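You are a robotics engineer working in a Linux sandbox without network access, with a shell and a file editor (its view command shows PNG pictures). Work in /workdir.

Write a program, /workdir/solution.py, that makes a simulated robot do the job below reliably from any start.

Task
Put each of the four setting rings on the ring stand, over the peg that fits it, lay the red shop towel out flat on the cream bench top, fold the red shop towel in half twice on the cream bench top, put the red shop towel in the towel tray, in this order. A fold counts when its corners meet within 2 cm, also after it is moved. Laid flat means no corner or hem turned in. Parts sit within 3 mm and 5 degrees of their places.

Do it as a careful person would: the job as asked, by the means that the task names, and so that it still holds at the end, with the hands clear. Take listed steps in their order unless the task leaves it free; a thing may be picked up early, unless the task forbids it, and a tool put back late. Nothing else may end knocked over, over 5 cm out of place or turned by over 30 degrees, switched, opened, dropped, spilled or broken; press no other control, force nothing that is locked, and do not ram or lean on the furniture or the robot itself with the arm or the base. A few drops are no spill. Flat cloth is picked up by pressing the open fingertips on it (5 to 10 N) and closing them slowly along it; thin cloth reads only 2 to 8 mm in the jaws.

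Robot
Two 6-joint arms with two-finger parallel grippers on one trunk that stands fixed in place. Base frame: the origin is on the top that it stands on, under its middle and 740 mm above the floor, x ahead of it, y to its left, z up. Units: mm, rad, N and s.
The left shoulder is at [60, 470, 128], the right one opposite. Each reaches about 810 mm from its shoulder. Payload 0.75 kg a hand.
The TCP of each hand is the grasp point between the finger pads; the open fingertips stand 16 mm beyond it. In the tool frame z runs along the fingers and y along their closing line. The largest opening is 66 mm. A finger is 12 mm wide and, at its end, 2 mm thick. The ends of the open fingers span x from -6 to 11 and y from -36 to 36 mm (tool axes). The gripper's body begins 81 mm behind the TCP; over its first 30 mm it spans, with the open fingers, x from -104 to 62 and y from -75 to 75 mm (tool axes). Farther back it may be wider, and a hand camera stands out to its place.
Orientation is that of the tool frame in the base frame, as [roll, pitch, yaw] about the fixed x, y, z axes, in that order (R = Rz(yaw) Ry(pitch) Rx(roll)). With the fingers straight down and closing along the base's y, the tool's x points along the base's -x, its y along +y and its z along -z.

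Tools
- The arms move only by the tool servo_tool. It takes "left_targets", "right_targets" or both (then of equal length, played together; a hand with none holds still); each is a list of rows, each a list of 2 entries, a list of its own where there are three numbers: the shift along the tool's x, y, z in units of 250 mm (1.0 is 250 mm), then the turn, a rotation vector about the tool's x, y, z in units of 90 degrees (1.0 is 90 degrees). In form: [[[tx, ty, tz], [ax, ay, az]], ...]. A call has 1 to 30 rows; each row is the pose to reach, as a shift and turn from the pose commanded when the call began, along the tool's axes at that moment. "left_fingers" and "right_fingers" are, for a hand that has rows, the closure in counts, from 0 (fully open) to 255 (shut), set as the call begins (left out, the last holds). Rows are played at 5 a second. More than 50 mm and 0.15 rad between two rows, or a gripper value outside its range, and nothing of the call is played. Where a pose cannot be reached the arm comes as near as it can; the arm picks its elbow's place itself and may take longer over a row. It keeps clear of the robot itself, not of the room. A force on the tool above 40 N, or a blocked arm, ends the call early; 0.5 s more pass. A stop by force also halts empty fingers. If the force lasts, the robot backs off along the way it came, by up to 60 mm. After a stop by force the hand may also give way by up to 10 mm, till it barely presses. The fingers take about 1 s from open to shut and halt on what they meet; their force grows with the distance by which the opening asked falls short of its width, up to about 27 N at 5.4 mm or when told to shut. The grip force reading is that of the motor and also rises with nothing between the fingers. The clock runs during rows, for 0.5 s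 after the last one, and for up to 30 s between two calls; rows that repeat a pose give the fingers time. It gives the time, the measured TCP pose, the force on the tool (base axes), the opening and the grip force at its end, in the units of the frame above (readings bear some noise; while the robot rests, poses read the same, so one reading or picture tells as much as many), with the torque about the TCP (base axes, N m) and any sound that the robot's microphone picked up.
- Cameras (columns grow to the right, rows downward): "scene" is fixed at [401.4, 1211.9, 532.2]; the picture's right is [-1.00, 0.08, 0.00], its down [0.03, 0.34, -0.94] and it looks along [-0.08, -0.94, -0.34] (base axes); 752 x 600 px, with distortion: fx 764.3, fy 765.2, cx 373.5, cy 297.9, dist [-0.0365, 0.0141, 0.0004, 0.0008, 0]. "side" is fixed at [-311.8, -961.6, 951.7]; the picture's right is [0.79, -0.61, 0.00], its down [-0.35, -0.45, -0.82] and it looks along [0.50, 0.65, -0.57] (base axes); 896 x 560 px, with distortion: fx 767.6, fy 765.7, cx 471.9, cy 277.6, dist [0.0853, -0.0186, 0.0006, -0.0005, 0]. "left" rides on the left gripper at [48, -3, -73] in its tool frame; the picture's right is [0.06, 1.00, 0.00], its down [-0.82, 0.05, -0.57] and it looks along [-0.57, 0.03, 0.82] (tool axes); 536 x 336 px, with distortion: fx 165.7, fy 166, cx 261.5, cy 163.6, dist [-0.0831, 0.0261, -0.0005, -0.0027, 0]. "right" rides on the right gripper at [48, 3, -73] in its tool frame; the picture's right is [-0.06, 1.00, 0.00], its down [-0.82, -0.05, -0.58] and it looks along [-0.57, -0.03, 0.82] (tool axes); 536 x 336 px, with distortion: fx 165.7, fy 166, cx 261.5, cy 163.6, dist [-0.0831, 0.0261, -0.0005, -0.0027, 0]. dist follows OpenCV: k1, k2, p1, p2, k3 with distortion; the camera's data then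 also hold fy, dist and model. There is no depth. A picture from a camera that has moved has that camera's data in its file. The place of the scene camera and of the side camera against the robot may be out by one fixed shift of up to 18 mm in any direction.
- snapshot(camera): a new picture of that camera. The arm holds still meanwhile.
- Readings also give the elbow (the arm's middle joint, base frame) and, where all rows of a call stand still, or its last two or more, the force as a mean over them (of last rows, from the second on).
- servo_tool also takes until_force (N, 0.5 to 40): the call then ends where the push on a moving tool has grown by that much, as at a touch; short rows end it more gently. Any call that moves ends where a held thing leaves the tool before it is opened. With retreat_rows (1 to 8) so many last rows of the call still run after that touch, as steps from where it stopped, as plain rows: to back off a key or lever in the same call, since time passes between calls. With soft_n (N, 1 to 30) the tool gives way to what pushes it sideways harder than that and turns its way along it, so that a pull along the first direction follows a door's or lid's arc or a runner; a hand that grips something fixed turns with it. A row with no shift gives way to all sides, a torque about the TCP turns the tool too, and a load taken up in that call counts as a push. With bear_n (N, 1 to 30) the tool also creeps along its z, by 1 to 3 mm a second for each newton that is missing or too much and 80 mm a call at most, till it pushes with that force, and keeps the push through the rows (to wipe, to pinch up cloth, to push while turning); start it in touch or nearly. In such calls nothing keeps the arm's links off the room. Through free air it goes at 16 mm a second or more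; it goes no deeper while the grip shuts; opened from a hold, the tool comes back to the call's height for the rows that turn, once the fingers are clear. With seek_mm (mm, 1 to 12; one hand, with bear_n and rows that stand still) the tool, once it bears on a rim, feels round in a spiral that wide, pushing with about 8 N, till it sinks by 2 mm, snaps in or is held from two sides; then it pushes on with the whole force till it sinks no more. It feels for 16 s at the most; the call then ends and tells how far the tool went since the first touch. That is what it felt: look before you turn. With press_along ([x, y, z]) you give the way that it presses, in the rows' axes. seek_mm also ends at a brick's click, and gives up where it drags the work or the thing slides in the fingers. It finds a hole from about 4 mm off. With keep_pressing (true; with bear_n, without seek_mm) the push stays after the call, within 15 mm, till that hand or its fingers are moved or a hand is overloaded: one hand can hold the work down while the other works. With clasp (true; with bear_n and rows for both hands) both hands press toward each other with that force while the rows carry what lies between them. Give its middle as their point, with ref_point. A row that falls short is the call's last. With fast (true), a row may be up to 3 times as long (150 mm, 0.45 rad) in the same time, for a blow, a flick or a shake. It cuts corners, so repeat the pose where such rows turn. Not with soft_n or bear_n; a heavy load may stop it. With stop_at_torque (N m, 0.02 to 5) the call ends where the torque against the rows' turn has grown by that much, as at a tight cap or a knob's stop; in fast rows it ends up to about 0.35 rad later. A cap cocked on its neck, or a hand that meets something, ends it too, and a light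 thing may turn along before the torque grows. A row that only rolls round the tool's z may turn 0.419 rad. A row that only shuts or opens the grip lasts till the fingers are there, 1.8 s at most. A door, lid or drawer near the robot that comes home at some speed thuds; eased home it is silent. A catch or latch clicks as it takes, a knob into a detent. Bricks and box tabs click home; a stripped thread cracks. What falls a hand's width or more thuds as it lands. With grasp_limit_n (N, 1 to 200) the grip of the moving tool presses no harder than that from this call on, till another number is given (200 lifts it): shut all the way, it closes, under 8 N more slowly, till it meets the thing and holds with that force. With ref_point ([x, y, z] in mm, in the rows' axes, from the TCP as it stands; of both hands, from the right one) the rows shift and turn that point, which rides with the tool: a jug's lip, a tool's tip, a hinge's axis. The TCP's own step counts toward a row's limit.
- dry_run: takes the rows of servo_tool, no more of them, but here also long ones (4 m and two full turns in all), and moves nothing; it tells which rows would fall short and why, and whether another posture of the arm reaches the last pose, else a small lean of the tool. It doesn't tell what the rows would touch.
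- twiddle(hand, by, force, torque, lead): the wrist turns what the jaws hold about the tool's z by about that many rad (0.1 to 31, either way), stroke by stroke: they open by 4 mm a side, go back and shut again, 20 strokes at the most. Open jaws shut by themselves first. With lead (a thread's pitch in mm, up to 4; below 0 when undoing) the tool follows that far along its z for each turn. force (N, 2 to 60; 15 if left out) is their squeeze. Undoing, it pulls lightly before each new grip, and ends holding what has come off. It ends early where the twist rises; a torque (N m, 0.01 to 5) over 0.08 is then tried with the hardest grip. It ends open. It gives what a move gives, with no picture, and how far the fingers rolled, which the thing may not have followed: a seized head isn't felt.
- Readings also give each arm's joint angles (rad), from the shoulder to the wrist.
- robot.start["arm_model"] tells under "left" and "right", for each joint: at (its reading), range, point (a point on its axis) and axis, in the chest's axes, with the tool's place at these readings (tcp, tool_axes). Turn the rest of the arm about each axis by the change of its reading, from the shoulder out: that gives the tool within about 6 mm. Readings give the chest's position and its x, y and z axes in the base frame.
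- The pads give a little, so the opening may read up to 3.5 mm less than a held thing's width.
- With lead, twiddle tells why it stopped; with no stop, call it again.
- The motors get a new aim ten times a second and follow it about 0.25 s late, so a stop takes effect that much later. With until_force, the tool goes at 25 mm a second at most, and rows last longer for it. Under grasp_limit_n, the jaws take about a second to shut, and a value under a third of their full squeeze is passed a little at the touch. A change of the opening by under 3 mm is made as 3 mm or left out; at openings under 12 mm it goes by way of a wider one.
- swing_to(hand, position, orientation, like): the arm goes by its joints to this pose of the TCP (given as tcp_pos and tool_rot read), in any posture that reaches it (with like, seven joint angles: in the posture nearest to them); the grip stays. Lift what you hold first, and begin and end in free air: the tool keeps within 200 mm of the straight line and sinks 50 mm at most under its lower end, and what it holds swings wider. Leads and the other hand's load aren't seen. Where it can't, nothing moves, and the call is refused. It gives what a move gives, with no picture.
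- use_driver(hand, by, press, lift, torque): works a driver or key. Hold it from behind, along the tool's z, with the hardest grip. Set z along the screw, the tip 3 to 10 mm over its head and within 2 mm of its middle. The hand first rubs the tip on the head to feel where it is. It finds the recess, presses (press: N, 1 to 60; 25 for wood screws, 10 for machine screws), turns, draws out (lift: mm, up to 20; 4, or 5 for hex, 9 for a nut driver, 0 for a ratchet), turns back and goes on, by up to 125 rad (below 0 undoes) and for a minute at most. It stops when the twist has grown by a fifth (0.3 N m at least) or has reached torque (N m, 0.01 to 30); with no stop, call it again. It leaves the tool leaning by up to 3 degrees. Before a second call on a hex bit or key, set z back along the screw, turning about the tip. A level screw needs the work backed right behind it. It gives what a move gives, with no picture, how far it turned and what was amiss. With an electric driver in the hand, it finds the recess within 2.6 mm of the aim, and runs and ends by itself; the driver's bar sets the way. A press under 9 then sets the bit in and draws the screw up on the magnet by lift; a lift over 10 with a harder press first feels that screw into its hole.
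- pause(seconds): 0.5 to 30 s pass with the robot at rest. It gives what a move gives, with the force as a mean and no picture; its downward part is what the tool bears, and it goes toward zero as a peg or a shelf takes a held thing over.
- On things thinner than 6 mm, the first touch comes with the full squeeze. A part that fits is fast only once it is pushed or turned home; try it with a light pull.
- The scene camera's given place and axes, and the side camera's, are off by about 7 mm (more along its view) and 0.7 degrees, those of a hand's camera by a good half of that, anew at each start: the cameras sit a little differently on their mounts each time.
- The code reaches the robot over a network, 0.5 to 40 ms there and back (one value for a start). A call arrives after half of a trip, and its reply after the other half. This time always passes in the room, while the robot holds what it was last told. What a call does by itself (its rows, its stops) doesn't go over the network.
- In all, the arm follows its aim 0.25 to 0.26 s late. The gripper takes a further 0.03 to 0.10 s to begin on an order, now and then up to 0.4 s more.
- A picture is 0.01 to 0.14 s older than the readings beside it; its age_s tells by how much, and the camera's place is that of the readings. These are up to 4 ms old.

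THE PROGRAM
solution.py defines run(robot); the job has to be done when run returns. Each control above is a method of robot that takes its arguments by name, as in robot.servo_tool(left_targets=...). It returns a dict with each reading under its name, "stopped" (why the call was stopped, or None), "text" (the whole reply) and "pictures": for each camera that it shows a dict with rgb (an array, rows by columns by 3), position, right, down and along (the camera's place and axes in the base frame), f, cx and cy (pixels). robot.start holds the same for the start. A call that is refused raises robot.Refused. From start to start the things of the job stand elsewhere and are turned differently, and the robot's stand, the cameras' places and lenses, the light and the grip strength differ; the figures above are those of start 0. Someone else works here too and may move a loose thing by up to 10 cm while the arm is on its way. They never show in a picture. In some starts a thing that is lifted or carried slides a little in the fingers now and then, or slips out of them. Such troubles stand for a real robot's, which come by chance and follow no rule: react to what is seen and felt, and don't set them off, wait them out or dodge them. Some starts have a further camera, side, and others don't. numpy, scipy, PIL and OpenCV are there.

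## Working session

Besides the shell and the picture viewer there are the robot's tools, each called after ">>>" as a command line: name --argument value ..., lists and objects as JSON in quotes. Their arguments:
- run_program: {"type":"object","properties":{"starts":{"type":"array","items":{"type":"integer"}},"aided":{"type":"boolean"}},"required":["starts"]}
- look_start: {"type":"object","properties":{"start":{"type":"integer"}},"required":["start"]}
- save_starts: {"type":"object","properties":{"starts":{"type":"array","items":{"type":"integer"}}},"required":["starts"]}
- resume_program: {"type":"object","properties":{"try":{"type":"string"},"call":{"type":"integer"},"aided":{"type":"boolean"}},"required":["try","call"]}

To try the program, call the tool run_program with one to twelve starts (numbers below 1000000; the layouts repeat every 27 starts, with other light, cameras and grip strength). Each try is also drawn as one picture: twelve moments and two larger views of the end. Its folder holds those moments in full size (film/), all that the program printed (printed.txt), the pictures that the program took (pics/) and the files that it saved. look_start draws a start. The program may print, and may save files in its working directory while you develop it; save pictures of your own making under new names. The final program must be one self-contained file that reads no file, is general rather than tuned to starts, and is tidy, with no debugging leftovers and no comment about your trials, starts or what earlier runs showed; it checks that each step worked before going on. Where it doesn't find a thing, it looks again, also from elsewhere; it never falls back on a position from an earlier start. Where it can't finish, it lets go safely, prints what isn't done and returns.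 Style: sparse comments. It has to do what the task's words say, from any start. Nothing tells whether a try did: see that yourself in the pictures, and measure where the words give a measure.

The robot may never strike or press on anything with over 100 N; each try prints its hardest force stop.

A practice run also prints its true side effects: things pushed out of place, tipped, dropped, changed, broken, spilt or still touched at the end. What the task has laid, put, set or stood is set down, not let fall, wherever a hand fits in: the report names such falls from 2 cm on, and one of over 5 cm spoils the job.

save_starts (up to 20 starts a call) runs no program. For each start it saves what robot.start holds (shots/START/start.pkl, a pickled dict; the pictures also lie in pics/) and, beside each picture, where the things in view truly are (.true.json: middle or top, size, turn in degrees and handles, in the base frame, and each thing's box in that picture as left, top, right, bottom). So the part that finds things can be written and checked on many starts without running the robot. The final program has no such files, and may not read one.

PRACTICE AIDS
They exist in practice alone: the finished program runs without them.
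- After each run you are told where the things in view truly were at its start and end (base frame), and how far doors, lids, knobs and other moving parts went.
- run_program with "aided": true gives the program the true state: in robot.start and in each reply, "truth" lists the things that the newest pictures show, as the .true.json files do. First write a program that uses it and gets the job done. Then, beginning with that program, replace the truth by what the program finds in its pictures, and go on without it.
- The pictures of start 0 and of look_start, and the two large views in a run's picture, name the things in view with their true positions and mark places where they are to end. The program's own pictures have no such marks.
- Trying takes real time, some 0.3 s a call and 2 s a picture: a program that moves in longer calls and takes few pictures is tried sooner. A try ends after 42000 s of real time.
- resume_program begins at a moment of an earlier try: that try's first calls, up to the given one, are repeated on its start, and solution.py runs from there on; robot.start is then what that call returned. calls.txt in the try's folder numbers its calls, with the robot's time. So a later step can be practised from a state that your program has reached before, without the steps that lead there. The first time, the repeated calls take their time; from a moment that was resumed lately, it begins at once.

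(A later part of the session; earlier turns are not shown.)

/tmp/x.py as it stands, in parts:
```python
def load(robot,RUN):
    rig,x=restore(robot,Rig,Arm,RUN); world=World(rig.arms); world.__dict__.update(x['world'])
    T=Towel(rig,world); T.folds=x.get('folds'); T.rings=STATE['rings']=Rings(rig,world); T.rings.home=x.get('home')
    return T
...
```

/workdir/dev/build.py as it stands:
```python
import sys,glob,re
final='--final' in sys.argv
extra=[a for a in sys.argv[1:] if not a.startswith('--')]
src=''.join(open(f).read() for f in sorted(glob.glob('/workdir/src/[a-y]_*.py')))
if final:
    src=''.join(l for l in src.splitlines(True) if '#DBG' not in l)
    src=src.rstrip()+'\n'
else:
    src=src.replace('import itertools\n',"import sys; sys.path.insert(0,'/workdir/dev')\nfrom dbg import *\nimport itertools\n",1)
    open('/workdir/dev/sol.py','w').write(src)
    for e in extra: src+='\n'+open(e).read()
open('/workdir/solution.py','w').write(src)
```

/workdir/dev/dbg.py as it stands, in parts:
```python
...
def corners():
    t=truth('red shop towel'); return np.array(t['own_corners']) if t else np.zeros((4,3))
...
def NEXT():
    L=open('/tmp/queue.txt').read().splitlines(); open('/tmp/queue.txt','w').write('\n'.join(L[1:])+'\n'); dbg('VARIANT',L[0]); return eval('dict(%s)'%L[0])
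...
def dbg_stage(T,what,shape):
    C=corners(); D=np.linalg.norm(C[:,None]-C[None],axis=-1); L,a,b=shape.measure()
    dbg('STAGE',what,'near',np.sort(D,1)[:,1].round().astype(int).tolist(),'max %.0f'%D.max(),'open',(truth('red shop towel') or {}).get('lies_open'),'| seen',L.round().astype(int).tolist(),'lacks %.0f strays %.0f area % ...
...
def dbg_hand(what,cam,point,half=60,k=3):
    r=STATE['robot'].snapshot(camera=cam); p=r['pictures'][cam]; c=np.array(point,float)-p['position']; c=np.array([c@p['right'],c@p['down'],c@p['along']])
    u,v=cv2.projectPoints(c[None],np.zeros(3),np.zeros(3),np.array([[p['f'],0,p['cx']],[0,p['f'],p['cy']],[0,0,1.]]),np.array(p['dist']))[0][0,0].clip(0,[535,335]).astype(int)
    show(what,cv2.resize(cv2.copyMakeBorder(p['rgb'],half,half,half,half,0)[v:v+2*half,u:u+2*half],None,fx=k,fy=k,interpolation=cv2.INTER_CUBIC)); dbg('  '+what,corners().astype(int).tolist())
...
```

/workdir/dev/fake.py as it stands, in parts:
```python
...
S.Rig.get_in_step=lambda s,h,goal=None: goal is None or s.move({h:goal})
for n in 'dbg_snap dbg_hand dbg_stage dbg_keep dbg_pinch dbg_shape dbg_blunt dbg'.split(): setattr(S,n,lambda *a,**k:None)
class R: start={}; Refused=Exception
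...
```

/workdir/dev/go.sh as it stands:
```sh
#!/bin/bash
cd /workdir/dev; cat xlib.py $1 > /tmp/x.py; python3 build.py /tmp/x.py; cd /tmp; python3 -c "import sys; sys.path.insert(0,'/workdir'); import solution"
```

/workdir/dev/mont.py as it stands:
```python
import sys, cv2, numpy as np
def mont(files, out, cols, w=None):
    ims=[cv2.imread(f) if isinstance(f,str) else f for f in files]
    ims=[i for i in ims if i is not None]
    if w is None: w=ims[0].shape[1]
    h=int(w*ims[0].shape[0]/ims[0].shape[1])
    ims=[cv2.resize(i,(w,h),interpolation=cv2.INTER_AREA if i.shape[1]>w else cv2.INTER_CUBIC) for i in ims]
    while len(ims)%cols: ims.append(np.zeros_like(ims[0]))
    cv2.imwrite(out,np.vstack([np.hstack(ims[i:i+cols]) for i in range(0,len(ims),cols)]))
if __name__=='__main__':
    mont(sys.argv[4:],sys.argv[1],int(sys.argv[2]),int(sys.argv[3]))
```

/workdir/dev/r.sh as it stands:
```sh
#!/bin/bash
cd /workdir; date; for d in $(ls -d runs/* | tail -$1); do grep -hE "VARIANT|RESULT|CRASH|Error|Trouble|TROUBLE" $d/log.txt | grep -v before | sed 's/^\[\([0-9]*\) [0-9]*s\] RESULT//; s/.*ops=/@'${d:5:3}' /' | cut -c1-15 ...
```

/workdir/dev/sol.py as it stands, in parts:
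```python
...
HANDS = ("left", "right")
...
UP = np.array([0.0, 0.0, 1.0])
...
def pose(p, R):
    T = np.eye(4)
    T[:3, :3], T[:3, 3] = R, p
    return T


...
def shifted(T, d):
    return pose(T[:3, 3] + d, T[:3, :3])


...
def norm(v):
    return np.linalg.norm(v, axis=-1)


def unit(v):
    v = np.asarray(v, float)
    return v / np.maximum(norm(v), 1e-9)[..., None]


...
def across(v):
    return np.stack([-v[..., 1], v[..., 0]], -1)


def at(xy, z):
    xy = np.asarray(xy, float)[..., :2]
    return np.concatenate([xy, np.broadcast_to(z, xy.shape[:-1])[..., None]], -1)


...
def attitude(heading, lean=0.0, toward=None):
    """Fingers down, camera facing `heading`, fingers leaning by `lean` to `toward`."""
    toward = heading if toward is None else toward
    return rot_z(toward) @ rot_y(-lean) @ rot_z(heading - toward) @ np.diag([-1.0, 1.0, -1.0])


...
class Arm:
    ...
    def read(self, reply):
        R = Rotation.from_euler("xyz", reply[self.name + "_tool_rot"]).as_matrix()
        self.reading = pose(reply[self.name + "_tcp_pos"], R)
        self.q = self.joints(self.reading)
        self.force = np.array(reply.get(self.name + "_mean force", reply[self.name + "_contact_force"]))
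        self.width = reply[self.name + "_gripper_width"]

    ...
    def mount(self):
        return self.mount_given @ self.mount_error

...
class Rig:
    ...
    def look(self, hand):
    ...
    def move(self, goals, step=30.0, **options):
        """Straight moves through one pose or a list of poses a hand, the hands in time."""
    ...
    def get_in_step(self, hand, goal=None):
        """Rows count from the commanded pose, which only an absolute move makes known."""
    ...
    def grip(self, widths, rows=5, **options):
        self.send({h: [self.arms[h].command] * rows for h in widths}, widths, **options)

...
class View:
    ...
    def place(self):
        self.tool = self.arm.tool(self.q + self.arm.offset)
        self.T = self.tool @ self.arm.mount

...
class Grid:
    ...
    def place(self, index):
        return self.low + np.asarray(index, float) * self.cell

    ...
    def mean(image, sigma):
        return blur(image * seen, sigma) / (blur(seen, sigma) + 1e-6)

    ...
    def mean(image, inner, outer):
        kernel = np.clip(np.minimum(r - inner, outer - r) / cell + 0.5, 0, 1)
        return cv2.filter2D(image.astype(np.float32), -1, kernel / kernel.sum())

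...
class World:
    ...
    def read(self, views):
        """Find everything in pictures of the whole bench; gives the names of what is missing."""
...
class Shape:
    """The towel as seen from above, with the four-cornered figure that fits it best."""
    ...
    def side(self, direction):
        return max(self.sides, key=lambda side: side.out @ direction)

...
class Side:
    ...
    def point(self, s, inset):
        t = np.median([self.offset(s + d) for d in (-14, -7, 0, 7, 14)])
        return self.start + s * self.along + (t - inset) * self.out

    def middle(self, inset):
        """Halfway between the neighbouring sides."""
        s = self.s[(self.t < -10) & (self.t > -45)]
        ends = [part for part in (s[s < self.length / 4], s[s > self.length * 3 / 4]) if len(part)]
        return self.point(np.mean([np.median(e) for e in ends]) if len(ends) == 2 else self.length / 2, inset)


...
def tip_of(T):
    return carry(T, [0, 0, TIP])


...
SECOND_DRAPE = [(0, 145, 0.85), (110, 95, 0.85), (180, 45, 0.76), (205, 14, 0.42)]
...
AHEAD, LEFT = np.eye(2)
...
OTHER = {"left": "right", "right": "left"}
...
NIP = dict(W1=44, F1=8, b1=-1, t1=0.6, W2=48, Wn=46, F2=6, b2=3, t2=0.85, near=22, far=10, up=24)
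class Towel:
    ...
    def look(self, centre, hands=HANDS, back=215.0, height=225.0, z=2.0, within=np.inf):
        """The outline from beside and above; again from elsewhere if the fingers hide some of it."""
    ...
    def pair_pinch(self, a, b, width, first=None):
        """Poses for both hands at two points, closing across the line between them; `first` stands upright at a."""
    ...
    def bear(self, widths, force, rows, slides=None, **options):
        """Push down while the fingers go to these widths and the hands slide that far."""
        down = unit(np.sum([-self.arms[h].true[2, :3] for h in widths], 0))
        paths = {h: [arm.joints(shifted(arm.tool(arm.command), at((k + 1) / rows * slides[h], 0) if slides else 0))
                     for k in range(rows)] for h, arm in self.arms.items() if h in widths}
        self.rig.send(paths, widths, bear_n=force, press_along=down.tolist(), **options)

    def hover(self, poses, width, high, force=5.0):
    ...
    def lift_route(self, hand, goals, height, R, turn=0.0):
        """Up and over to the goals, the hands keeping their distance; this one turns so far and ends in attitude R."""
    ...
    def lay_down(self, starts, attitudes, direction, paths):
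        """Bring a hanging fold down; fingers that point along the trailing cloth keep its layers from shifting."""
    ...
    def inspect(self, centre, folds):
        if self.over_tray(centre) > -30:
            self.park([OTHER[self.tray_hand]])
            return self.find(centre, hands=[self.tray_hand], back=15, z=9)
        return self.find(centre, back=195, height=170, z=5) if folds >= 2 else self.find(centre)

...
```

```bash
cd /workdir && python3 dev/fr.py -1; tail -30 $(ls -d runs/* | tail -1)/log.txt | cut -c1-200
```

```text
[1,2,3]
116_start40 251 F1 skew 2 z[1,1,1,2] w 4.8/4.2 hang dz [0,-4] -> [3,-1] [6,2] | seen [158, 312, 157, 312] lacks 4 strays 3 
   273 F2 w 3.6/2.4 hang [-2,16,4,-18] flare [-6,-10,5,11] -> x [0,9,6,-14] y [-10,8,10,-8] z [2,1,5,4] MAX 29/29 | seen [171, 174, 157, 149] lacks 21 strays 24 
   290 ST w 2.1 -> x [-3,9,8,-15] y [-7,10,10,-13] z [6,5,10,13] MAX 33/34 | seen [170, 180, 154, 164] lacks 27 strays 27 
[253 367s]   down [[219, 195, 3], [218, -123, 2], [224, -121, 1], [222, 194, 1]]
[259 374s] shape area 0.52 len [154, 313, 155, 309] bow [2, 3, 1, 2] corners [[215, 189], [216, -124], [371, -118], [370, 191]] | true [[219, 195, 3], [218, -123, 2], [224, -121, 1], [222, 194, 1]] 0.
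[259 374s] STAGE step1 near [4, 6, 6, 4] max 318 open 0.51 | seen [158, 312, 157, 312] lacks 4 strays 3 area 0.524 | [[219, 195, 3], [218, -123, 2], [224, -121, 1], [222, 194, 1]]
[259 374s] KEEP step1
[259 374s] checkpoint 259 15:15:00
[262 382s]   hover left at [359.  38.] err [-0.5  1.   2.8] closing 1.0 lean 0.30 F 1.84 w 47.70
[262 382s]   hover right at [235.  37.] err [-0.7 -1.7  3.9] closing 1.7 lean 0.00 F 2.37 w 46.50
[263 384s]   pressed left at [359.  38.] err [-1.2  1.7  2.5] closing 1.7 lean 0.30 F 8.43 w 47.70
[263 384s]   pressed right at [235.  37.] err [-0.6 -0.3  2.8] closing 0.3 lean 0.00 F 8.53 w 46.50
[264 391s]   shut left at [359.  38.] err [-2.4  0.6  2.6] closing 0.6 lean 0.30 F 7.46 w 3.60
[264 391s]   shut right at [235.  37.] err [-1.  -1.   2.9] closing 1.0 lean 0.00 F 8.23 w 2.40
[270 396s]   open [[224, 180, 4], [219, -101, 1], [224, -105, 1], [226, 181, 1]]
[271 403s]   again left at [359.  38.] err [ 0.7  0.3 22.2] closing 0.3 lean 0.30 F -2.41 w 3.30
[271 403s]   again right at [235.  37.] err [-1.7 -1.5  4.1] closing 1.5 lean 0.00 F 0.86 w 3.90
[273 406s]   hang5 [[203, 276, 55], [220, 259, 38], [221, 255, 21], [220, 270, 32]]
[275 410s]   down [[206, 158, 3], [220, 157, 2], [229, 176, 1], [226, 177, 5]]
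[281 419s] shape area 0.28 len [154, 154, 160, 142] bow [15, 3, 5, 8] corners [[206, 158], [213, 4], [371, 27], [360, 169]] | true [[207, 160, 4], [221, 158, 2], [230, 177, 1], [227, 179, 5]] 0.28 29.
[281 419s] STAGE step2 near [14, 14, 5, 5] max 29 open 0.28 | seen [171, 174, 157, 149] lacks 21 strays 24 area 0.275 | [[207, 160, 4], [221, 158, 2], [230, 177, 1], [227, 179, 5]]
[281 419s] KEEP step2
[281 419s] checkpoint 281 15:17:58
[284 426s] tray [ 0.36 -0.72 -0.  ] 24 0.67
[286 432s]   hover right at [294.  15.] err [-1.5 -0.6  5.8] closing 1.1 lean 0.25 F 1.81 w 27.90
[287 434s]   pressed right at [294.  15.] err [-1.2 -1.   4.5] closing 0.3 lean 0.25 F 10.05 w 27.60
[288 436s]   shut right at [294.  15.] err [-0.6  2.4  3.9] closing 3.4 lean 0.25 F 8.17 w 2.10
[290 437s]   pinched [[207, 151, 6], [219, 156, 2], [228, 175, 1], [225, 174, 5]]
[297 452s] shape area 0.28 len [160, 149, 153, 161] bow [14, 3, 4, 5] corners [[238, -258], [239, -408], [392, -415], [399, -253]] | true [[241, -256, 13], [253, -250, 6], [265, -233, 5], [264, -233, 
[299 453s] shape area 0.29 len [143, 168, 152, 160] bow [5, 17, 4, 4] corners [[257, -241], [240, -409], [392, -415], [400, -254]] | true [[241, -256, 13], [253, -250, 6], [265, -233, 5], [264, -233, 
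[299 453s] STAGE step3 near [15, 15, 5, 5] max 34 open 0.29 | seen [170, 180, 154, 164] lacks 27 strays 27 area 0.288 | [[241, -256, 13], [253, -250, 6], [265, -233, 5], [264, -233, 10]]
[299 453s] KEEP step3
[299 453s] checkpoint 299 15:19:19
```

```bash
cd /workdir && ls runs/116_start40/*.png && python3 dev/mont.py /tmp/m.png 4 400 runs/116_start40/0259_shape.png runs/116_start40/02[7-9]*.png
```

```text
runs/116_start40/0236_shape.png
runs/116_start40/0242_shape.png
runs/116_start40/0251_hang4.png
runs/116_start40/0253_down.png
runs/116_start40/0259_shape.png
runs/116_start40/0270_open.png
runs/116_start40/0273_hang5.png
runs/116_start40/0275_down.png
runs/116_start40/0281_shape.png
runs/116_start40/0290_pinched.png
runs/116_start40/0297_shape.png
runs/116_start40/0299_shape.png
runs/116_start40/film.png
```

View /tmp/m.png

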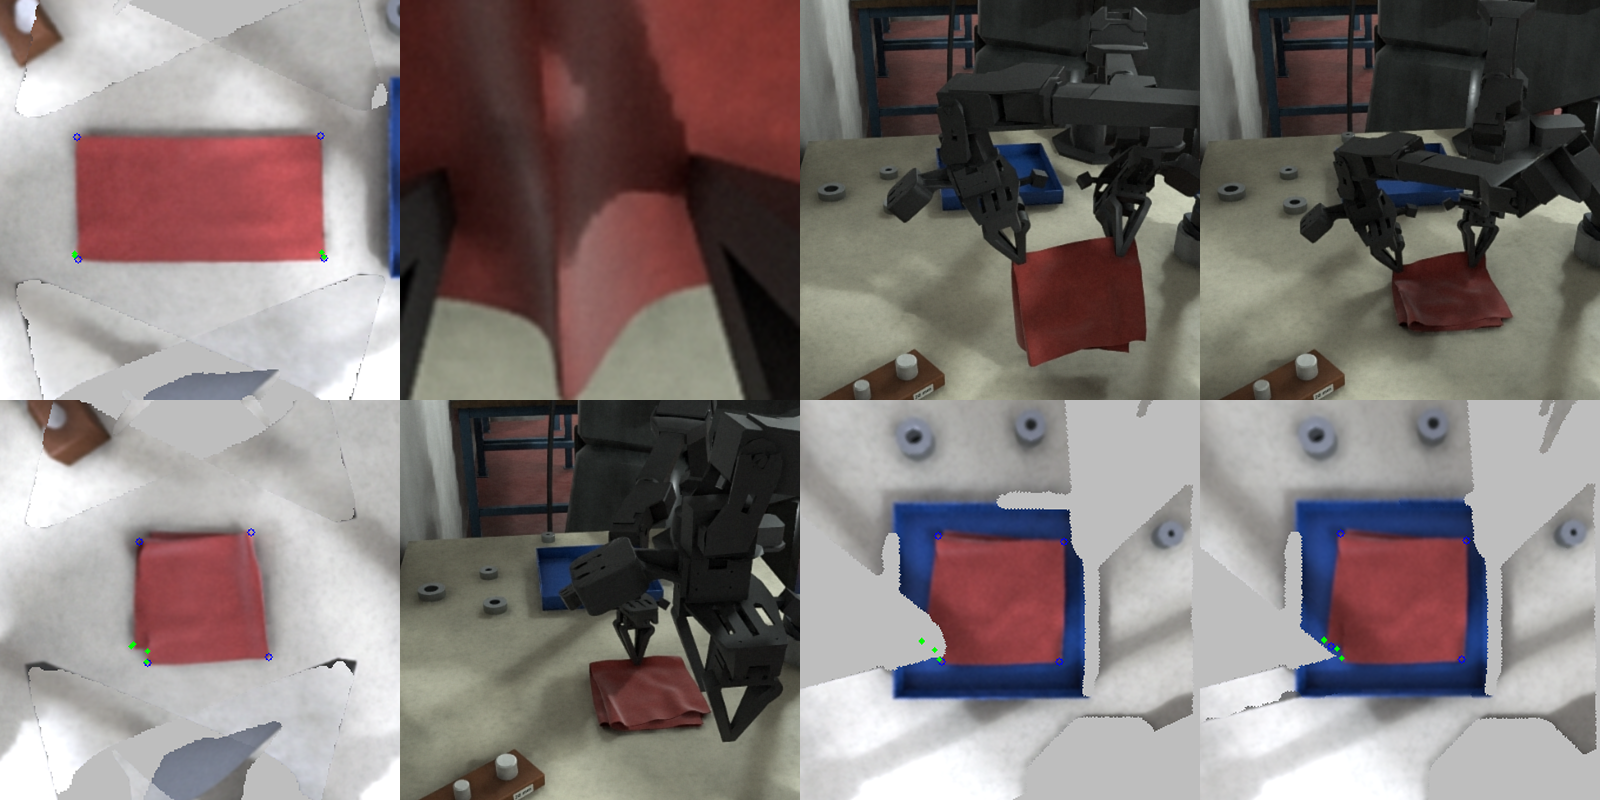

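```bash
cd /workdir && cat > dev/x_m1.py <<'EOF'
def I(v): return str(np.round(v).astype(int).tolist()).replace(' ','')
def stack(tag,o,d,cam='right'):
    STATE['robot'].snapshot(camera=cam); C=corners()[o]; a=C[:,:2]@d; b=C[:,:2]@across(d)
    dbg('RESULT',tag,'long',I(a.mean()-a),'side',I(b-b.mean()),'z',I(C[:,2]),'MAX %.0f'%norm(C[:,None,:2]-C[:,:2]).max())
def peek(T,p,tag,hd=0.75,h='right',up=45):
    arm=T.arms[h]; back=arm.true
    eye=p-np.array([75,12]); R=attitude(hd,0.55); G=pose(at(eye,0)-R@arm.mount[:3,3],R); G=shifted(G,(22-tip_of(G)[2])*UP)
    T.rig.move({h:[shifted(back,up*UP),shifted(G,30*UP),G]},step=30); dbg_hand(tag,h,at(p,8),55,4)
    T.rig.move({h:[shifted(G,30*UP),shifted(back,up*UP)]},step=30)
def run0(robot):
    v=NEXT(); T=load(robot,v.pop('ck')); o=v['o']; rig=T.rig; NIP.update(v.get('nip',{}))
    shape=Shape([rig.look(h) for h in HANDS],T.world)
    hand, edge, crease = T.tray_hand, shape.side(-AHEAD), shape.side(AHEAD)
    direction = unit(edge.point(edge.length - 25, 0) - edge.point(25, 0))
    inward, near = across(direction), edge.middle(NIP['near']) - NIP['b2'] * direction
    ends = near, near + inward * ((crease.middle(NIP['far']) - near) @ inward)
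    poses=T.pair_pinch(*ends,60,hand); H=lambda s:[dict(l='left',r='right')[c] for c in s]
    W=lambda:[a.width for a in T.arms.values()]; dz=0
    for op,*a in v['ops']:
        if op=='hover': T.hover(poses,np.array(a[:2]),4,a[2])
        elif op=='bear': T.bear({h:a[1] if a[1] is not None else T.arms[h].width for h in H(a[0])},a[2],a[3],**(a[4] if len(a)>4 else {}))
        elif op=='step':
            for h in H(a[0]): rig.get_in_step(h,shifted(poses[h],a[1]*UP))
        elif op=='z': rig.move({h:shifted(poses[h],a[1]*UP+at(inward*(a[2] if len(a)>2 else 0),0)) for h in H(a[0])},step=8)
        elif op=='grip': rig.grip({h:a[1] for h in H(a[0])},rows=2,**(a[2] if len(a)>2 else {}))
        elif op=='peek': peek(T,edge.middle(0),'peek')
        elif op=='?': stack('  %s %s z%.0f'%(a[0],W(),tip_of(T.arms[hand].true)[2]),o,direction)
        elif op=='hang':
            attitudes = {h: P[:3, :3] for h, P in poses.items()}; shift = (T.place[1] - near[1]) * LEFT
            starts = {h: tip_of(P)[:2] + shift - 205 * direction for h, P in poses.items()}
            rig.move({h: T.lift_route(h, starts, 170, attitudes[h]) for h in poses}, step=25); stack('  hang %s'%W(),o,direction,'scene')
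        elif op=='lay':
            t,dz=a; P=SECOND_DRAPE
            T.lay_down(starts,attitudes,direction,{hand:[(s,z,k*t/0.85) for s,z,k in P],OTHER[hand]:[(s,z+dz*(z>30),0.0) for s,z,_ in P]}); stack('F2 released',o,direction)
        elif op=='see': s=T.inspect(shape.centre + shift - 70 * direction,2); dbg_stage(T,'step2',s)
EOF
cat > /tmp/queue.txt <<'EOF'
ck='079_start40/ck_276',o=[1,2,3,0],nip=dict(near=26),ops=[('hover',48,46,6),('bear','lr',None,6,8),('bear','lr',0,6,2),('?','shut'),('step','lr',14),('z','lr',24),('grip','r',42),('peek',),('z','r',8),('?','open'),('grip','r',0),('?','again'),('z','r',20),('grip','r',42),('peek',)]
ck='079_start40/ck_276',o=[1,2,3,0],nip=dict(near=26),ops=[('hover',48,60,6),('z','r',25),('bear','l',None,7,8),('bear','l',0,7,2),('step','l',14),('z','l',30),('?','far'),('peek',),('z','r',5),('bear','r',None,6,8),('bear','r',0,6,2),('?','shut'),('step','r',14),('grip','r',42),('peek',)]
EOF
bash dev/go.sh x_m1.py; sed -i "s/for n in 'dbg_snap/for n in 'stack dbg_snap/" dev/fake.py; python3 dev/fake.py | sed 's/.*->//'
```

```text
 {'stretch': 585.59, 'spin': 1.94, 'pitch': 0.67, 'gap': 19.34, 'room': 11.87, 'low': 34.35, 'limit': 0.22, 'roll': 0.47} ok 
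 {'stretch': 585.59, 'spin': 1.94, 'pitch': 0.67, 'gap': 19.83, 'room': 11.87, 'low': 34.31, 'limit': 0.22, 'roll': 0.47} ok 
```

>>> resume_program --try "079_start40" --call 276 --aided true

```text
start 40: the program ran to its end; ended at 459 s after 24 calls; force stops 0; side effects: shop towel is still touched; picture: runs/117_start40/film.png
truly, at the start (base frame, mm): ring stand middle [579.0, 304.0, 21.0], turned -146.0 degrees; tiny setting ring middle [404.0, -546.0, 8.0], turned -106.0 degrees; small setting ring middle [540.0, -369.0, 8.0], turned -37.0 degrees; middle setting ring middle [526.0, -223.0, 8.0], turned -151.0 degrees; large setting ring middle [652.0, -296.0, 8.0], turned -109.0 degrees; red shop towel middle [265.0, 337.0, 17.0], its own corners [[238.0, 333.0, 1.0], [201.0, 272.0, 7.0], [188.0, 291.0, 29.0], [381.0, 425.0, 1.0]], 24% lying open; cream bench top top [335.0, 30.0, 0.0], turned -90.0 degrees; towel tray top [320.0, -320.0, 4.0], turned -90.0 degrees; towel tray middle [320.0, -320.0, 15.0], turned -90.0 degrees
truly, at the end (base frame, mm): ring stand middle [579.0, 304.0, 21.0], turned -146.0 degrees; tiny setting ring middle [404.0, -546.0, 8.0], turned -106.0 degrees; small setting ring middle [540.0, -369.0, 8.0], turned -37.0 degrees; middle setting ring middle [526.0, -223.0, 8.0], turned -151.0 degrees; large setting ring middle [652.0, -296.0, 8.0], turned -109.0 degrees; red shop towel middle [288.0, 43.0, 7.0], its own corners [[215.0, 163.0, 3.0], [195.0, -63.0, 1.0], [201.0, -77.0, 1.0], [222.0, 171.0, 2.0]], 41% lying open; cream bench top top [335.0, 30.0, 0.0], turned -90.0 degrees; towel tray top [320.0, -320.0, 4.0], turned -90.0 degrees; towel tray middle [320.0, -320.0, 15.0], turned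 -90.0 degrees
```

>>> resume_program --try "079_start40" --call 276 --aided true

```text
start 40: the program ran to its end; ended at 459 s after 23 calls; force stops 0; side effects: shop towel is still touched; picture: runs/118_start40/film.png
truly, at the start (base frame, mm): ring stand middle [579.0, 304.0, 21.0], turned -146.0 degrees; tiny setting ring middle [404.0, -546.0, 8.0], turned -106.0 degrees; small setting ring middle [540.0, -369.0, 8.0], turned -37.0 degrees; middle setting ring middle [526.0, -223.0, 8.0], turned -151.0 degrees; large setting ring middle [652.0, -296.0, 8.0], turned -109.0 degrees; red shop towel middle [265.0, 337.0, 17.0], its own corners [[238.0, 333.0, 1.0], [201.0, 272.0, 7.0], [188.0, 291.0, 29.0], [381.0, 425.0, 1.0]], 24% lying open; cream bench top top [335.0, 30.0, 0.0], turned -90.0 degrees; towel tray top [320.0, -320.0, 4.0], turned -90.0 degrees; towel tray middle [320.0, -320.0, 15.0], turned -90.0 degrees
truly, at the end (base frame, mm): ring stand middle [579.0, 304.0, 21.0], turned -146.0 degrees; tiny setting ring middle [404.0, -546.0, 8.0], turned -106.0 degrees; small setting ring middle [540.0, -369.0, 8.0], turned -37.0 degrees; middle setting ring middle [526.0, -223.0, 8.0], turned -151.0 degrees; large setting ring middle [652.0, -296.0, 8.0], turned -109.0 degrees; red shop towel middle [298.0, 35.0, 7.0], its own corners [[227.0, 164.0, 3.0], [219.0, -88.0, 1.0], [225.0, -95.0, 1.0], [229.0, 163.0, 1.0]], 42% lying open; cream bench top top [335.0, 30.0, 0.0], turned -90.0 degrees; towel tray top [320.0, -320.0, 4.0], turned -90.0 degrees; towel tray middle [320.0, -320.0, 15.0], turned -90.0 degrees
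```

```bash
cd /workdir && bash dev/r.sh 2; python3 dev/mont.py /tmp/m.png 4 440 runs/11[78]_*/*peek.png
```

```text
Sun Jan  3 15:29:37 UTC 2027
@117 [('hover',48,46,6),('bear','lr',None,6,8),('bear','lr',0,6,2),('?','shut'),('step','lr',14),('z','lr',24),('grip','r',42),('peek',),('z','r',8),(
   shut [3.3, 5.1] z3 long [-137,-142,139,140] side [-4,-1,3,1] z [1,1,1,3] MAX 282
   open [3.3, 41.7] z7 long [-138,-141,139,140] side [-4,-1,4,2] z [1,1,1,3] MAX 281
   again [3.3, 3.9] z6 long [-115,-129,126,118] side [-12,-5,11,5] z [1,1,2,3] MAX 256
@118 [('hover',48,60,6),('z','r',25),('bear','l',None,7,8),('bear','l',0,7,2),('step','l',14),('z','l',30),('?','far'),('peek',),('z','r',5),('bear','
   far [3.3, 59.7] z22 long [-153,-154,153,154] side [-4,2,2,0] z [1,1,1,3] MAX 308
   shut [3.3, 5.1] z3 long [-123,-130,126,127] side [-4,2,3,0] z [1,1,1,3] MAX 256
```

View /tmp/m.png

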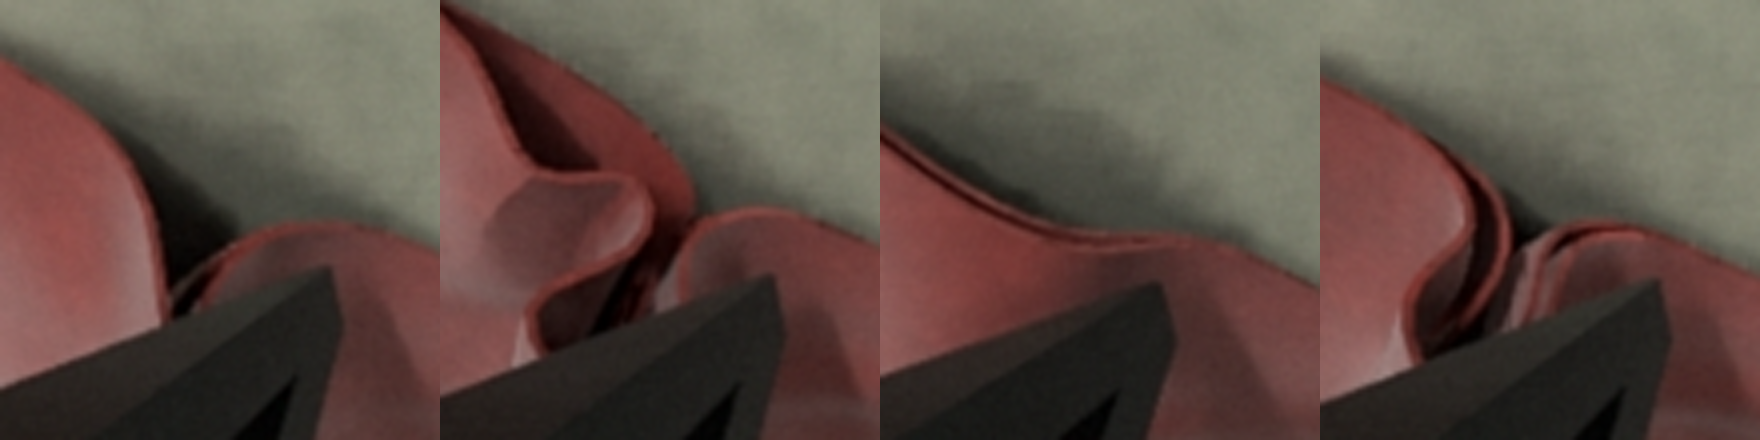

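```bash
cd /workdir && cat > /tmp/q.py <<'EOF'
def seq(Wf=48,Wn=60,up=30,F=6,t=0.85,dz=8,**nip):
    return "ck=%r,o=%r,nip=%r,ops=%r"%(CK,O,nip,[('hover',Wf,Wn,6),('z','r',12),('bear','l',None,7,8),('bear','l',0,7,2),('step','l',14),('z','l',up),('z','r',5),('bear','r',None,F,8),('bear','r',0,F,2),('?','shut'),('step','r',14),('hang',),('lay',t,dz)])
CK,O='079_start40/ck_276',[1,2,3,0]
import sys
open('/tmp/queue.txt','w').write('\n'.join(eval(sys.argv[1]))+'\n')
EOF
cat > dev/r.sh <<'EOF'
#!/bin/bash
cd /workdir; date; for d in $(ls -d runs/* | tail -$1); do echo @${d:5:3}; grep -hE "RESULT|CRASH|Error|Trouble|TROUBLE|STAGE" $d/log.txt | grep -v before | sed 's/^\[\([0-9]*\) [0-9]*s\] RESULT//' | cut -c1-150; done
EOF
python3 /tmp/q.py "[seq(near=26),seq(near=22,t=0.6),seq(near=26,Wn=65,Wf=50,up=40,t=0.6),seq(near=24,Wn=54,t=0.4,dz=4)]"
```

```text
(no output)
```

>>> resume_program --try "079_start40" --call 276 --aided true

```text
start 40: the program ran to its end; ended at 449 s after 23 calls; force stops 0; side effects: none; picture: runs/119_start40/film.png
truly, at the start (base frame, mm): ring stand middle [579.0, 304.0, 21.0], turned -146.0 degrees; tiny setting ring middle [404.0, -546.0, 8.0], turned -106.0 degrees; small setting ring middle [540.0, -369.0, 8.0], turned -37.0 degrees; middle setting ring middle [526.0, -223.0, 8.0], turned -151.0 degrees; large setting ring middle [652.0, -296.0, 8.0], turned -109.0 degrees; red shop towel middle [265.0, 337.0, 17.0], its own corners [[238.0, 333.0, 1.0], [201.0, 272.0, 7.0], [188.0, 291.0, 29.0], [381.0, 425.0, 1.0]], 24% lying open; cream bench top top [335.0, 30.0, 0.0], turned -90.0 degrees; towel tray top [320.0, -320.0, 4.0], turned -90.0 degrees; towel tray middle [320.0, -320.0, 15.0],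 turned -90.0 degrees
truly, at the end (base frame, mm): ring stand middle [579.0, 304.0, 21.0], turned -146.0 degrees; tiny setting ring middle [404.0, -546.0, 8.0], turned -106.0 degrees; small setting ring middle [540.0, -369.0, 8.0], turned -37.0 degrees; middle setting ring middle [526.0, -223.0, 8.0], turned -151.0 degrees; large setting ring middle [652.0, -296.0, 8.0], turned -109.0 degrees; red shop towel middle [288.0, 86.0, 7.0], its own corners [[200.0, 153.0, 4.0], [211.0, 137.0, 1.0], [214.0, 158.0, 1.0], [204.0, 153.0, 3.0]], 26% lying open; cream bench top top [335.0, 30.0, 0.0], turned -90.0 degrees; towel tray top [320.0, -320.0, 4.0], turned -90.0 degrees; towel tray middle [320.0, -320.0, 15.0], turned -90.0 degrees
```

>>> resume_program --try "079_start40" --call 276 --aided true

```text
start 40: the program ran to its end; ended at 440 s after 23 calls; force stops 0; side effects: none; picture: runs/120_start40/film.png
truly, at the start (base frame, mm): ring stand middle [579.0, 304.0, 21.0], turned -146.0 degrees; tiny setting ring middle [404.0, -546.0, 8.0], turned -106.0 degrees; small setting ring middle [540.0, -369.0, 8.0], turned -37.0 degrees; middle setting ring middle [526.0, -223.0, 8.0], turned -151.0 degrees; large setting ring middle [652.0, -296.0, 8.0], turned -109.0 degrees; red shop towel middle [265.0, 337.0, 17.0], its own corners [[238.0, 333.0, 1.0], [201.0, 272.0, 7.0], [188.0, 291.0, 29.0], [381.0, 425.0, 1.0]], 24% lying open; cream bench top top [335.0, 30.0, 0.0], turned -90.0 degrees; towel tray top [320.0, -320.0, 4.0], turned -90.0 degrees; towel tray middle [320.0, -320.0, 15.0], turned -90.0 degrees
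truly, at the end (base frame, mm): ring stand middle [579.0, 304.0, 21.0], turned -146.0 degrees; tiny setting ring middle [404.0, -546.0, 8.0], turned -106.0 degrees; small setting ring middle [540.0, -369.0, 8.0], turned -37.0 degrees; middle setting ring middle [526.0, -223.0, 8.0], turned -151.0 degrees; large setting ring middle [652.0, -296.0, 8.0], turned -109.0 degrees; red shop towel middle [310.0, 108.0, 7.0], its own corners [[211.0, 165.0, 3.0], [240.0, 179.0, 11.0], [289.0, 160.0, 1.0], [288.0, 200.0, 1.0]], 31% lying open; cream bench top top [335.0, 30.0, 0.0], turned -90.0 degrees; towel tray top [320.0, -320.0, 4.0], turned -90.0 degrees; towel tray middle [320.0, -320.0, 15.0], turned -90.0 degrees
```

>>> resume_program --try "079_start40" --call 276 --aided true

```text
start 40: the program ran to its end; ended at 449 s after 23 calls; force stops 0; side effects: none; picture: runs/121_start40/film.png
truly, at the start (base frame, mm): ring stand middle [579.0, 304.0, 21.0], turned -146.0 degrees; tiny setting ring middle [404.0, -546.0, 8.0], turned -106.0 degrees; small setting ring middle [540.0, -369.0, 8.0], turned -37.0 degrees; middle setting ring middle [526.0, -223.0, 8.0], turned -151.0 degrees; large setting ring middle [652.0, -296.0, 8.0], turned -109.0 degrees; red shop towel middle [265.0, 337.0, 17.0], its own corners [[238.0, 333.0, 1.0], [201.0, 272.0, 7.0], [188.0, 291.0, 29.0], [381.0, 425.0, 1.0]], 24% lying open; cream bench top top [335.0, 30.0, 0.0], turned -90.0 degrees; towel tray top [320.0, -320.0, 4.0], turned -90.0 degrees; towel tray middle [320.0, -320.0, 15.0], turned -90.0 degrees
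truly, at the end (base frame, mm): ring stand middle [579.0, 304.0, 21.0], turned -146.0 degrees; tiny setting ring middle [404.0, -546.0, 8.0], turned -106.0 degrees; small setting ring middle [540.0, -369.0, 8.0], turned -37.0 degrees; middle setting ring middle [526.0, -223.0, 8.0], turned -151.0 degrees; large setting ring middle [652.0, -296.0, 8.0], turned -109.0 degrees; red shop towel middle [294.0, 92.0, 5.0], its own corners [[210.0, 158.0, 1.0], [249.0, 149.0, 2.0], [226.0, 172.0, 1.0], [214.0, 159.0, 1.0]], 26% lying open; cream bench top top [335.0, 30.0, 0.0], turned -90.0 degrees; towel tray top [320.0, -320.0, 4.0], turned -90.0 degrees; towel tray middle [320.0, -320.0, 15.0], turned -90.0 degrees
```

>>> resume_program --try "079_start40" --call 276 --aided true

```text
start 40: the program ran to its end; ended at 454 s after 23 calls; force stops 0; side effects: none; picture: runs/122_start40/film.png
truly, at the start (base frame, mm): ring stand middle [579.0, 304.0, 21.0], turned -146.0 degrees; tiny setting ring middle [404.0, -546.0, 8.0], turned -106.0 degrees; small setting ring middle [540.0, -369.0, 8.0], turned -37.0 degrees; middle setting ring middle [526.0, -223.0, 8.0], turned -151.0 degrees; large setting ring middle [652.0, -296.0, 8.0], turned -109.0 degrees; red shop towel middle [265.0, 337.0, 17.0], its own corners [[238.0, 333.0, 1.0], [201.0, 272.0, 7.0], [188.0, 291.0, 29.0], [381.0, 425.0, 1.0]], 24% lying open; cream bench top top [335.0, 30.0, 0.0], turned -90.0 degrees; towel tray top [320.0, -320.0, 4.0], turned -90.0 degrees; towel tray middle [320.0, -320.0, 15.0], turned -90.0 degrees
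truly, at the end (base frame, mm): ring stand middle [579.0, 304.0, 21.0], turned -146.0 degrees; tiny setting ring middle [404.0, -546.0, 8.0], turned -106.0 degrees; small setting ring middle [540.0, -369.0, 8.0], turned -37.0 degrees; middle setting ring middle [526.0, -223.0, 8.0], turned -151.0 degrees; large setting ring middle [652.0, -296.0, 8.0], turned -109.0 degrees; red shop towel middle [292.0, 96.0, 5.0], its own corners [[208.0, 163.0, 5.0], [217.0, 155.0, 1.0], [222.0, 178.0, 2.0], [223.0, 180.0, 4.0]], 28% lying open; cream bench top top [335.0, 30.0, 0.0], turned -90.0 degrees; towel tray top [320.0, -320.0, 4.0], turned -90.0 degrees; towel tray middle [320.0, -320.0, 15.0], turned -90.0 degrees
```

```bash
cd /workdir && bash dev/r.sh 4
```

```text
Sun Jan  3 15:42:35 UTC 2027
@119
   shut [3.3, 4.8] z3 long [-121,-134,127,128] side [-12,-2,8,6] z [1,1,1,3] MAX 263
   hang [3.3, 4.5] long [-22,-22,20,24] side [2,6,-1,-7] z [41,25,52,57] MAX 47
 F2 released long [-13,8,3,3] side [4,7,-3,-7] z [1,1,3,4] MAX 21
@120
   shut [3.3, 10.8] z3 long [-133,-141,136,137] side [-11,-4,8,6] z [1,1,1,3] MAX 278
   hang [3.3, 10.2] long [2,-33,4,27] side [-15,44,14,-44] z [18,1,1,45] MAX 106
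 F2 released long [3,-16,24,-11] side [-17,32,31,-46] z [11,1,1,3] MAX 85
@121
   shut [4.2, 4.8] z3 long [-123,-131,127,127] side [-2,5,-1,-2] z [1,1,1,3] MAX 258
   hang [4.2, 4.5] long [-9,-11,2,18] side [7,10,-4,-12] z [40,21,44,57] MAX 36
 F2 released long [-11,12,0,-1] side [24,1,-11,-15] z [2,1,1,1] MAX 40
@122
   shut [3.3, 4.8] z3 long [-126,-137,135,128] side [-10,-1,9,2] z [1,1,2,3] MAX 272
   hang [3.3, 4.5] long [-10,-3,4,10] side [7,-4,-1,-2] z [36,19,23,46] MAX 21
 F2 released long [-14,9,11,-6] side [-1,5,6,-10] z [1,2,4,5] MAX 26
```

```bash
cd /workdir && python3 - <<'EOF'
s=open('/tmp/q.py').read()
s=s.replace("CK,O=","""def dbl(W=42,W2=44,F=7,F2=8,t=0.7,up=16,**nip):
    return "ck=%r,o=%r,nip=%r,ops=%r"%(CK,O,nip,[('hover',W+2,W,6),('bear','lr',None,F,8),('bear','lr',0,F,2),('?','shut'),('step','lr',up),('grip','lr',W2),('z','lr',6),('bear','lr',None,F2,8),('bear','lr',0,F2,2),('?','again'),('step','lr',14),('hang',),('lay',t,0)])
CK,O=""")
open('/tmp/q.py','w').write(s)
EOF
python3 /tmp/q.py "[dbl(near=24,b2=1),dbl(near=24,b2=1,W2=30,F2=10,t=0.5),dbl(near=24,b2=1,W=34,W2=40,F=10,F2=12,t=0.5)]"
```

```text
(no output)
```

>>> resume_program --try "079_start40" --call 276 --aided true

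```text
start 40: the program ran to its end; ended at 450 s after 25 calls; force stops 0; side effects: none; picture: runs/123_start40/film.png
truly, at the start (base frame, mm): ring stand middle [579.0, 304.0, 21.0], turned -146.0 degrees; tiny setting ring middle [404.0, -546.0, 8.0], turned -106.0 degrees; small setting ring middle [540.0, -369.0, 8.0], turned -37.0 degrees; middle setting ring middle [526.0, -223.0, 8.0], turned -151.0 degrees; large setting ring middle [652.0, -296.0, 8.0], turned -109.0 degrees; red shop towel middle [265.0, 337.0, 17.0], its own corners [[238.0, 333.0, 1.0], [201.0, 272.0, 7.0], [188.0, 291.0, 29.0], [381.0, 425.0, 1.0]], 24% lying open; cream bench top top [335.0, 30.0, 0.0], turned -90.0 degrees; towel tray top [320.0, -320.0, 4.0], turned -90.0 degrees; towel tray middle [320.0, -320.0, 15.0], turned -90.0 degrees
truly, at the end (base frame, mm): ring stand middle [579.0, 304.0, 21.0], turned -146.0 degrees; tiny setting ring middle [404.0, -546.0, 8.0], turned -106.0 degrees; small setting ring middle [540.0, -369.0, 8.0], turned -37.0 degrees; middle setting ring middle [526.0, -223.0, 8.0], turned -151.0 degrees; large setting ring middle [652.0, -296.0, 8.0], turned -109.0 degrees; red shop towel middle [296.0, 86.0, 6.0], its own corners [[220.0, 162.0, 4.0], [248.0, 154.0, 2.0], [230.0, 167.0, 1.0], [226.0, 167.0, 3.0]], 26% lying open; cream bench top top [335.0, 30.0, 0.0], turned -90.0 degrees; towel tray top [320.0, -320.0, 4.0], turned -90.0 degrees; towel tray middle [320.0, -320.0, 15.0], turned -90.0 degrees
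```

>>> resume_program --try "079_start40" --call 276 --aided true

```text
start 40: the program ran to its end; ended at 445 s after 25 calls; force stops 0; side effects: none; picture: runs/124_start40/film.png
truly, at the start (base frame, mm): ring stand middle [579.0, 304.0, 21.0], turned -146.0 degrees; tiny setting ring middle [404.0, -546.0, 8.0], turned -106.0 degrees; small setting ring middle [540.0, -369.0, 8.0], turned -37.0 degrees; middle setting ring middle [526.0, -223.0, 8.0], turned -151.0 degrees; large setting ring middle [652.0, -296.0, 8.0], turned -109.0 degrees; red shop towel middle [265.0, 337.0, 17.0], its own corners [[238.0, 333.0, 1.0], [201.0, 272.0, 7.0], [188.0, 291.0, 29.0], [381.0, 425.0, 1.0]], 24% lying open; cream bench top top [335.0, 30.0, 0.0], turned -90.0 degrees; towel tray top [320.0, -320.0, 4.0], turned -90.0 degrees; towel tray middle [320.0, -320.0, 15.0], turned -90.0 degrees
truly, at the end (base frame, mm): ring stand middle [579.0, 304.0, 21.0], turned -146.0 degrees; tiny setting ring middle [404.0, -546.0, 8.0], turned -106.0 degrees; small setting ring middle [540.0, -369.0, 8.0], turned -37.0 degrees; middle setting ring middle [526.0, -223.0, 8.0], turned -151.0 degrees; large setting ring middle [652.0, -296.0, 8.0], turned -109.0 degrees; red shop towel middle [289.0, 99.0, 5.0], its own corners [[192.0, 155.0, 1.0], [230.0, 171.0, 1.0], [225.0, 181.0, 3.0], [221.0, 182.0, 9.0]], 28% lying open; cream bench top top [335.0, 30.0, 0.0], turned -90.0 degrees; towel tray top [320.0, -320.0, 4.0], turned -90.0 degrees; towel tray middle [320.0, -320.0, 15.0], turned -90.0 degrees
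```

>>> resume_program --try "079_start40" --call 276 --aided true

```text
start 40: the program ran to its end; ended at 448 s after 25 calls; force stops 0; side effects: none; picture: runs/125_start40/film.png
truly, at the start (base frame, mm): ring stand middle [579.0, 304.0, 21.0], turned -146.0 degrees; tiny setting ring middle [404.0, -546.0, 8.0], turned -106.0 degrees; small setting ring middle [540.0, -369.0, 8.0], turned -37.0 degrees; middle setting ring middle [526.0, -223.0, 8.0], turned -151.0 degrees; large setting ring middle [652.0, -296.0, 8.0], turned -109.0 degrees; red shop towel middle [265.0, 337.0, 17.0], its own corners [[238.0, 333.0, 1.0], [201.0, 272.0, 7.0], [188.0, 291.0, 29.0], [381.0, 425.0, 1.0]], 24% lying open; cream bench top top [335.0, 30.0, 0.0], turned -90.0 degrees; towel tray top [320.0, -320.0, 4.0], turned -90.0 degrees; towel tray middle [320.0, -320.0, 15.0], turned -90.0 degrees
truly, at the end (base frame, mm): ring stand middle [579.0, 304.0, 21.0], turned -146.0 degrees; tiny setting ring middle [404.0, -546.0, 8.0], turned -106.0 degrees; small setting ring middle [540.0, -369.0, 8.0], turned -37.0 degrees; middle setting ring middle [526.0, -223.0, 8.0], turned -151.0 degrees; large setting ring middle [652.0, -296.0, 8.0], turned -109.0 degrees; red shop towel middle [292.0, 101.0, 9.0], its own corners [[206.0, 169.0, 2.0], [233.0, 111.0, 1.0], [231.0, 120.0, 1.0], [228.0, 129.0, 1.0]], 26% lying open; cream bench top top [335.0, 30.0, 0.0], turned -90.0 degrees; towel tray top [320.0, -320.0, 4.0], turned -90.0 degrees; towel tray middle [320.0, -320.0, 15.0], turned -90.0 degrees
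```

```bash
cd /workdir && bash dev/r.sh 3; python3 dev/mont.py /tmp/m.png 4 400 runs/119_*/*down.png runs/12[1-5]_*/*down.png
```

```text
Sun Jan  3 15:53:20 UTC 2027
@123
   shut [3.3, 4.8] z3 long [-140,-142,140,141] side [-6,-1,5,2] z [1,1,1,3] MAX 283
   again [4.2, 6.3] z3 long [-122,-127,124,125] side [-12,-8,10,9] z [1,1,1,3] MAX 254
   hang [3.6, 3.6] long [-17,-15,7,26] side [19,-2,-6,-12] z [38,36,47,59] MAX 53
 F2 released long [-9,5,5,0] side [17,-1,-5,-11] z [2,1,3,4] MAX 29
@124
   shut [3.3, 5.4] z3 long [-139,-141,140,141] side [-5,-1,4,2] z [1,1,1,3] MAX 282
   again [2.4, 2.7] z3 long [-130,-134,143,122] side [-6,-2,11,-4] z [1,1,2,2] MAX 278
   hang [2.4, 2.4] long [-9,-8,12,6] side [11,9,4,-23] z [24,17,26,57] MAX 37
 F2 released long [-1,9,10,-17] side [13,8,4,-25] z [1,3,9,1] MAX 42
@125
   shut [3.3, 3.6] z3 long [-141,-142,141,142] side [-6,-1,5,2] z [1,1,1,3] MAX 284
   again [3.9, 4.2] z3 long [-128,-129,130,126] side [1,2,0,-4] z [2,1,2,3] MAX 259
   hang [3.9, 3.6] long [-8,-7,0,14] side [11,8,-3,-16] z [21,17,28,45] MAX 35
 F2 released long [-21,-12,-3,37] side [8,6,3,-18] z [1,1,1,2] MAX 64
```

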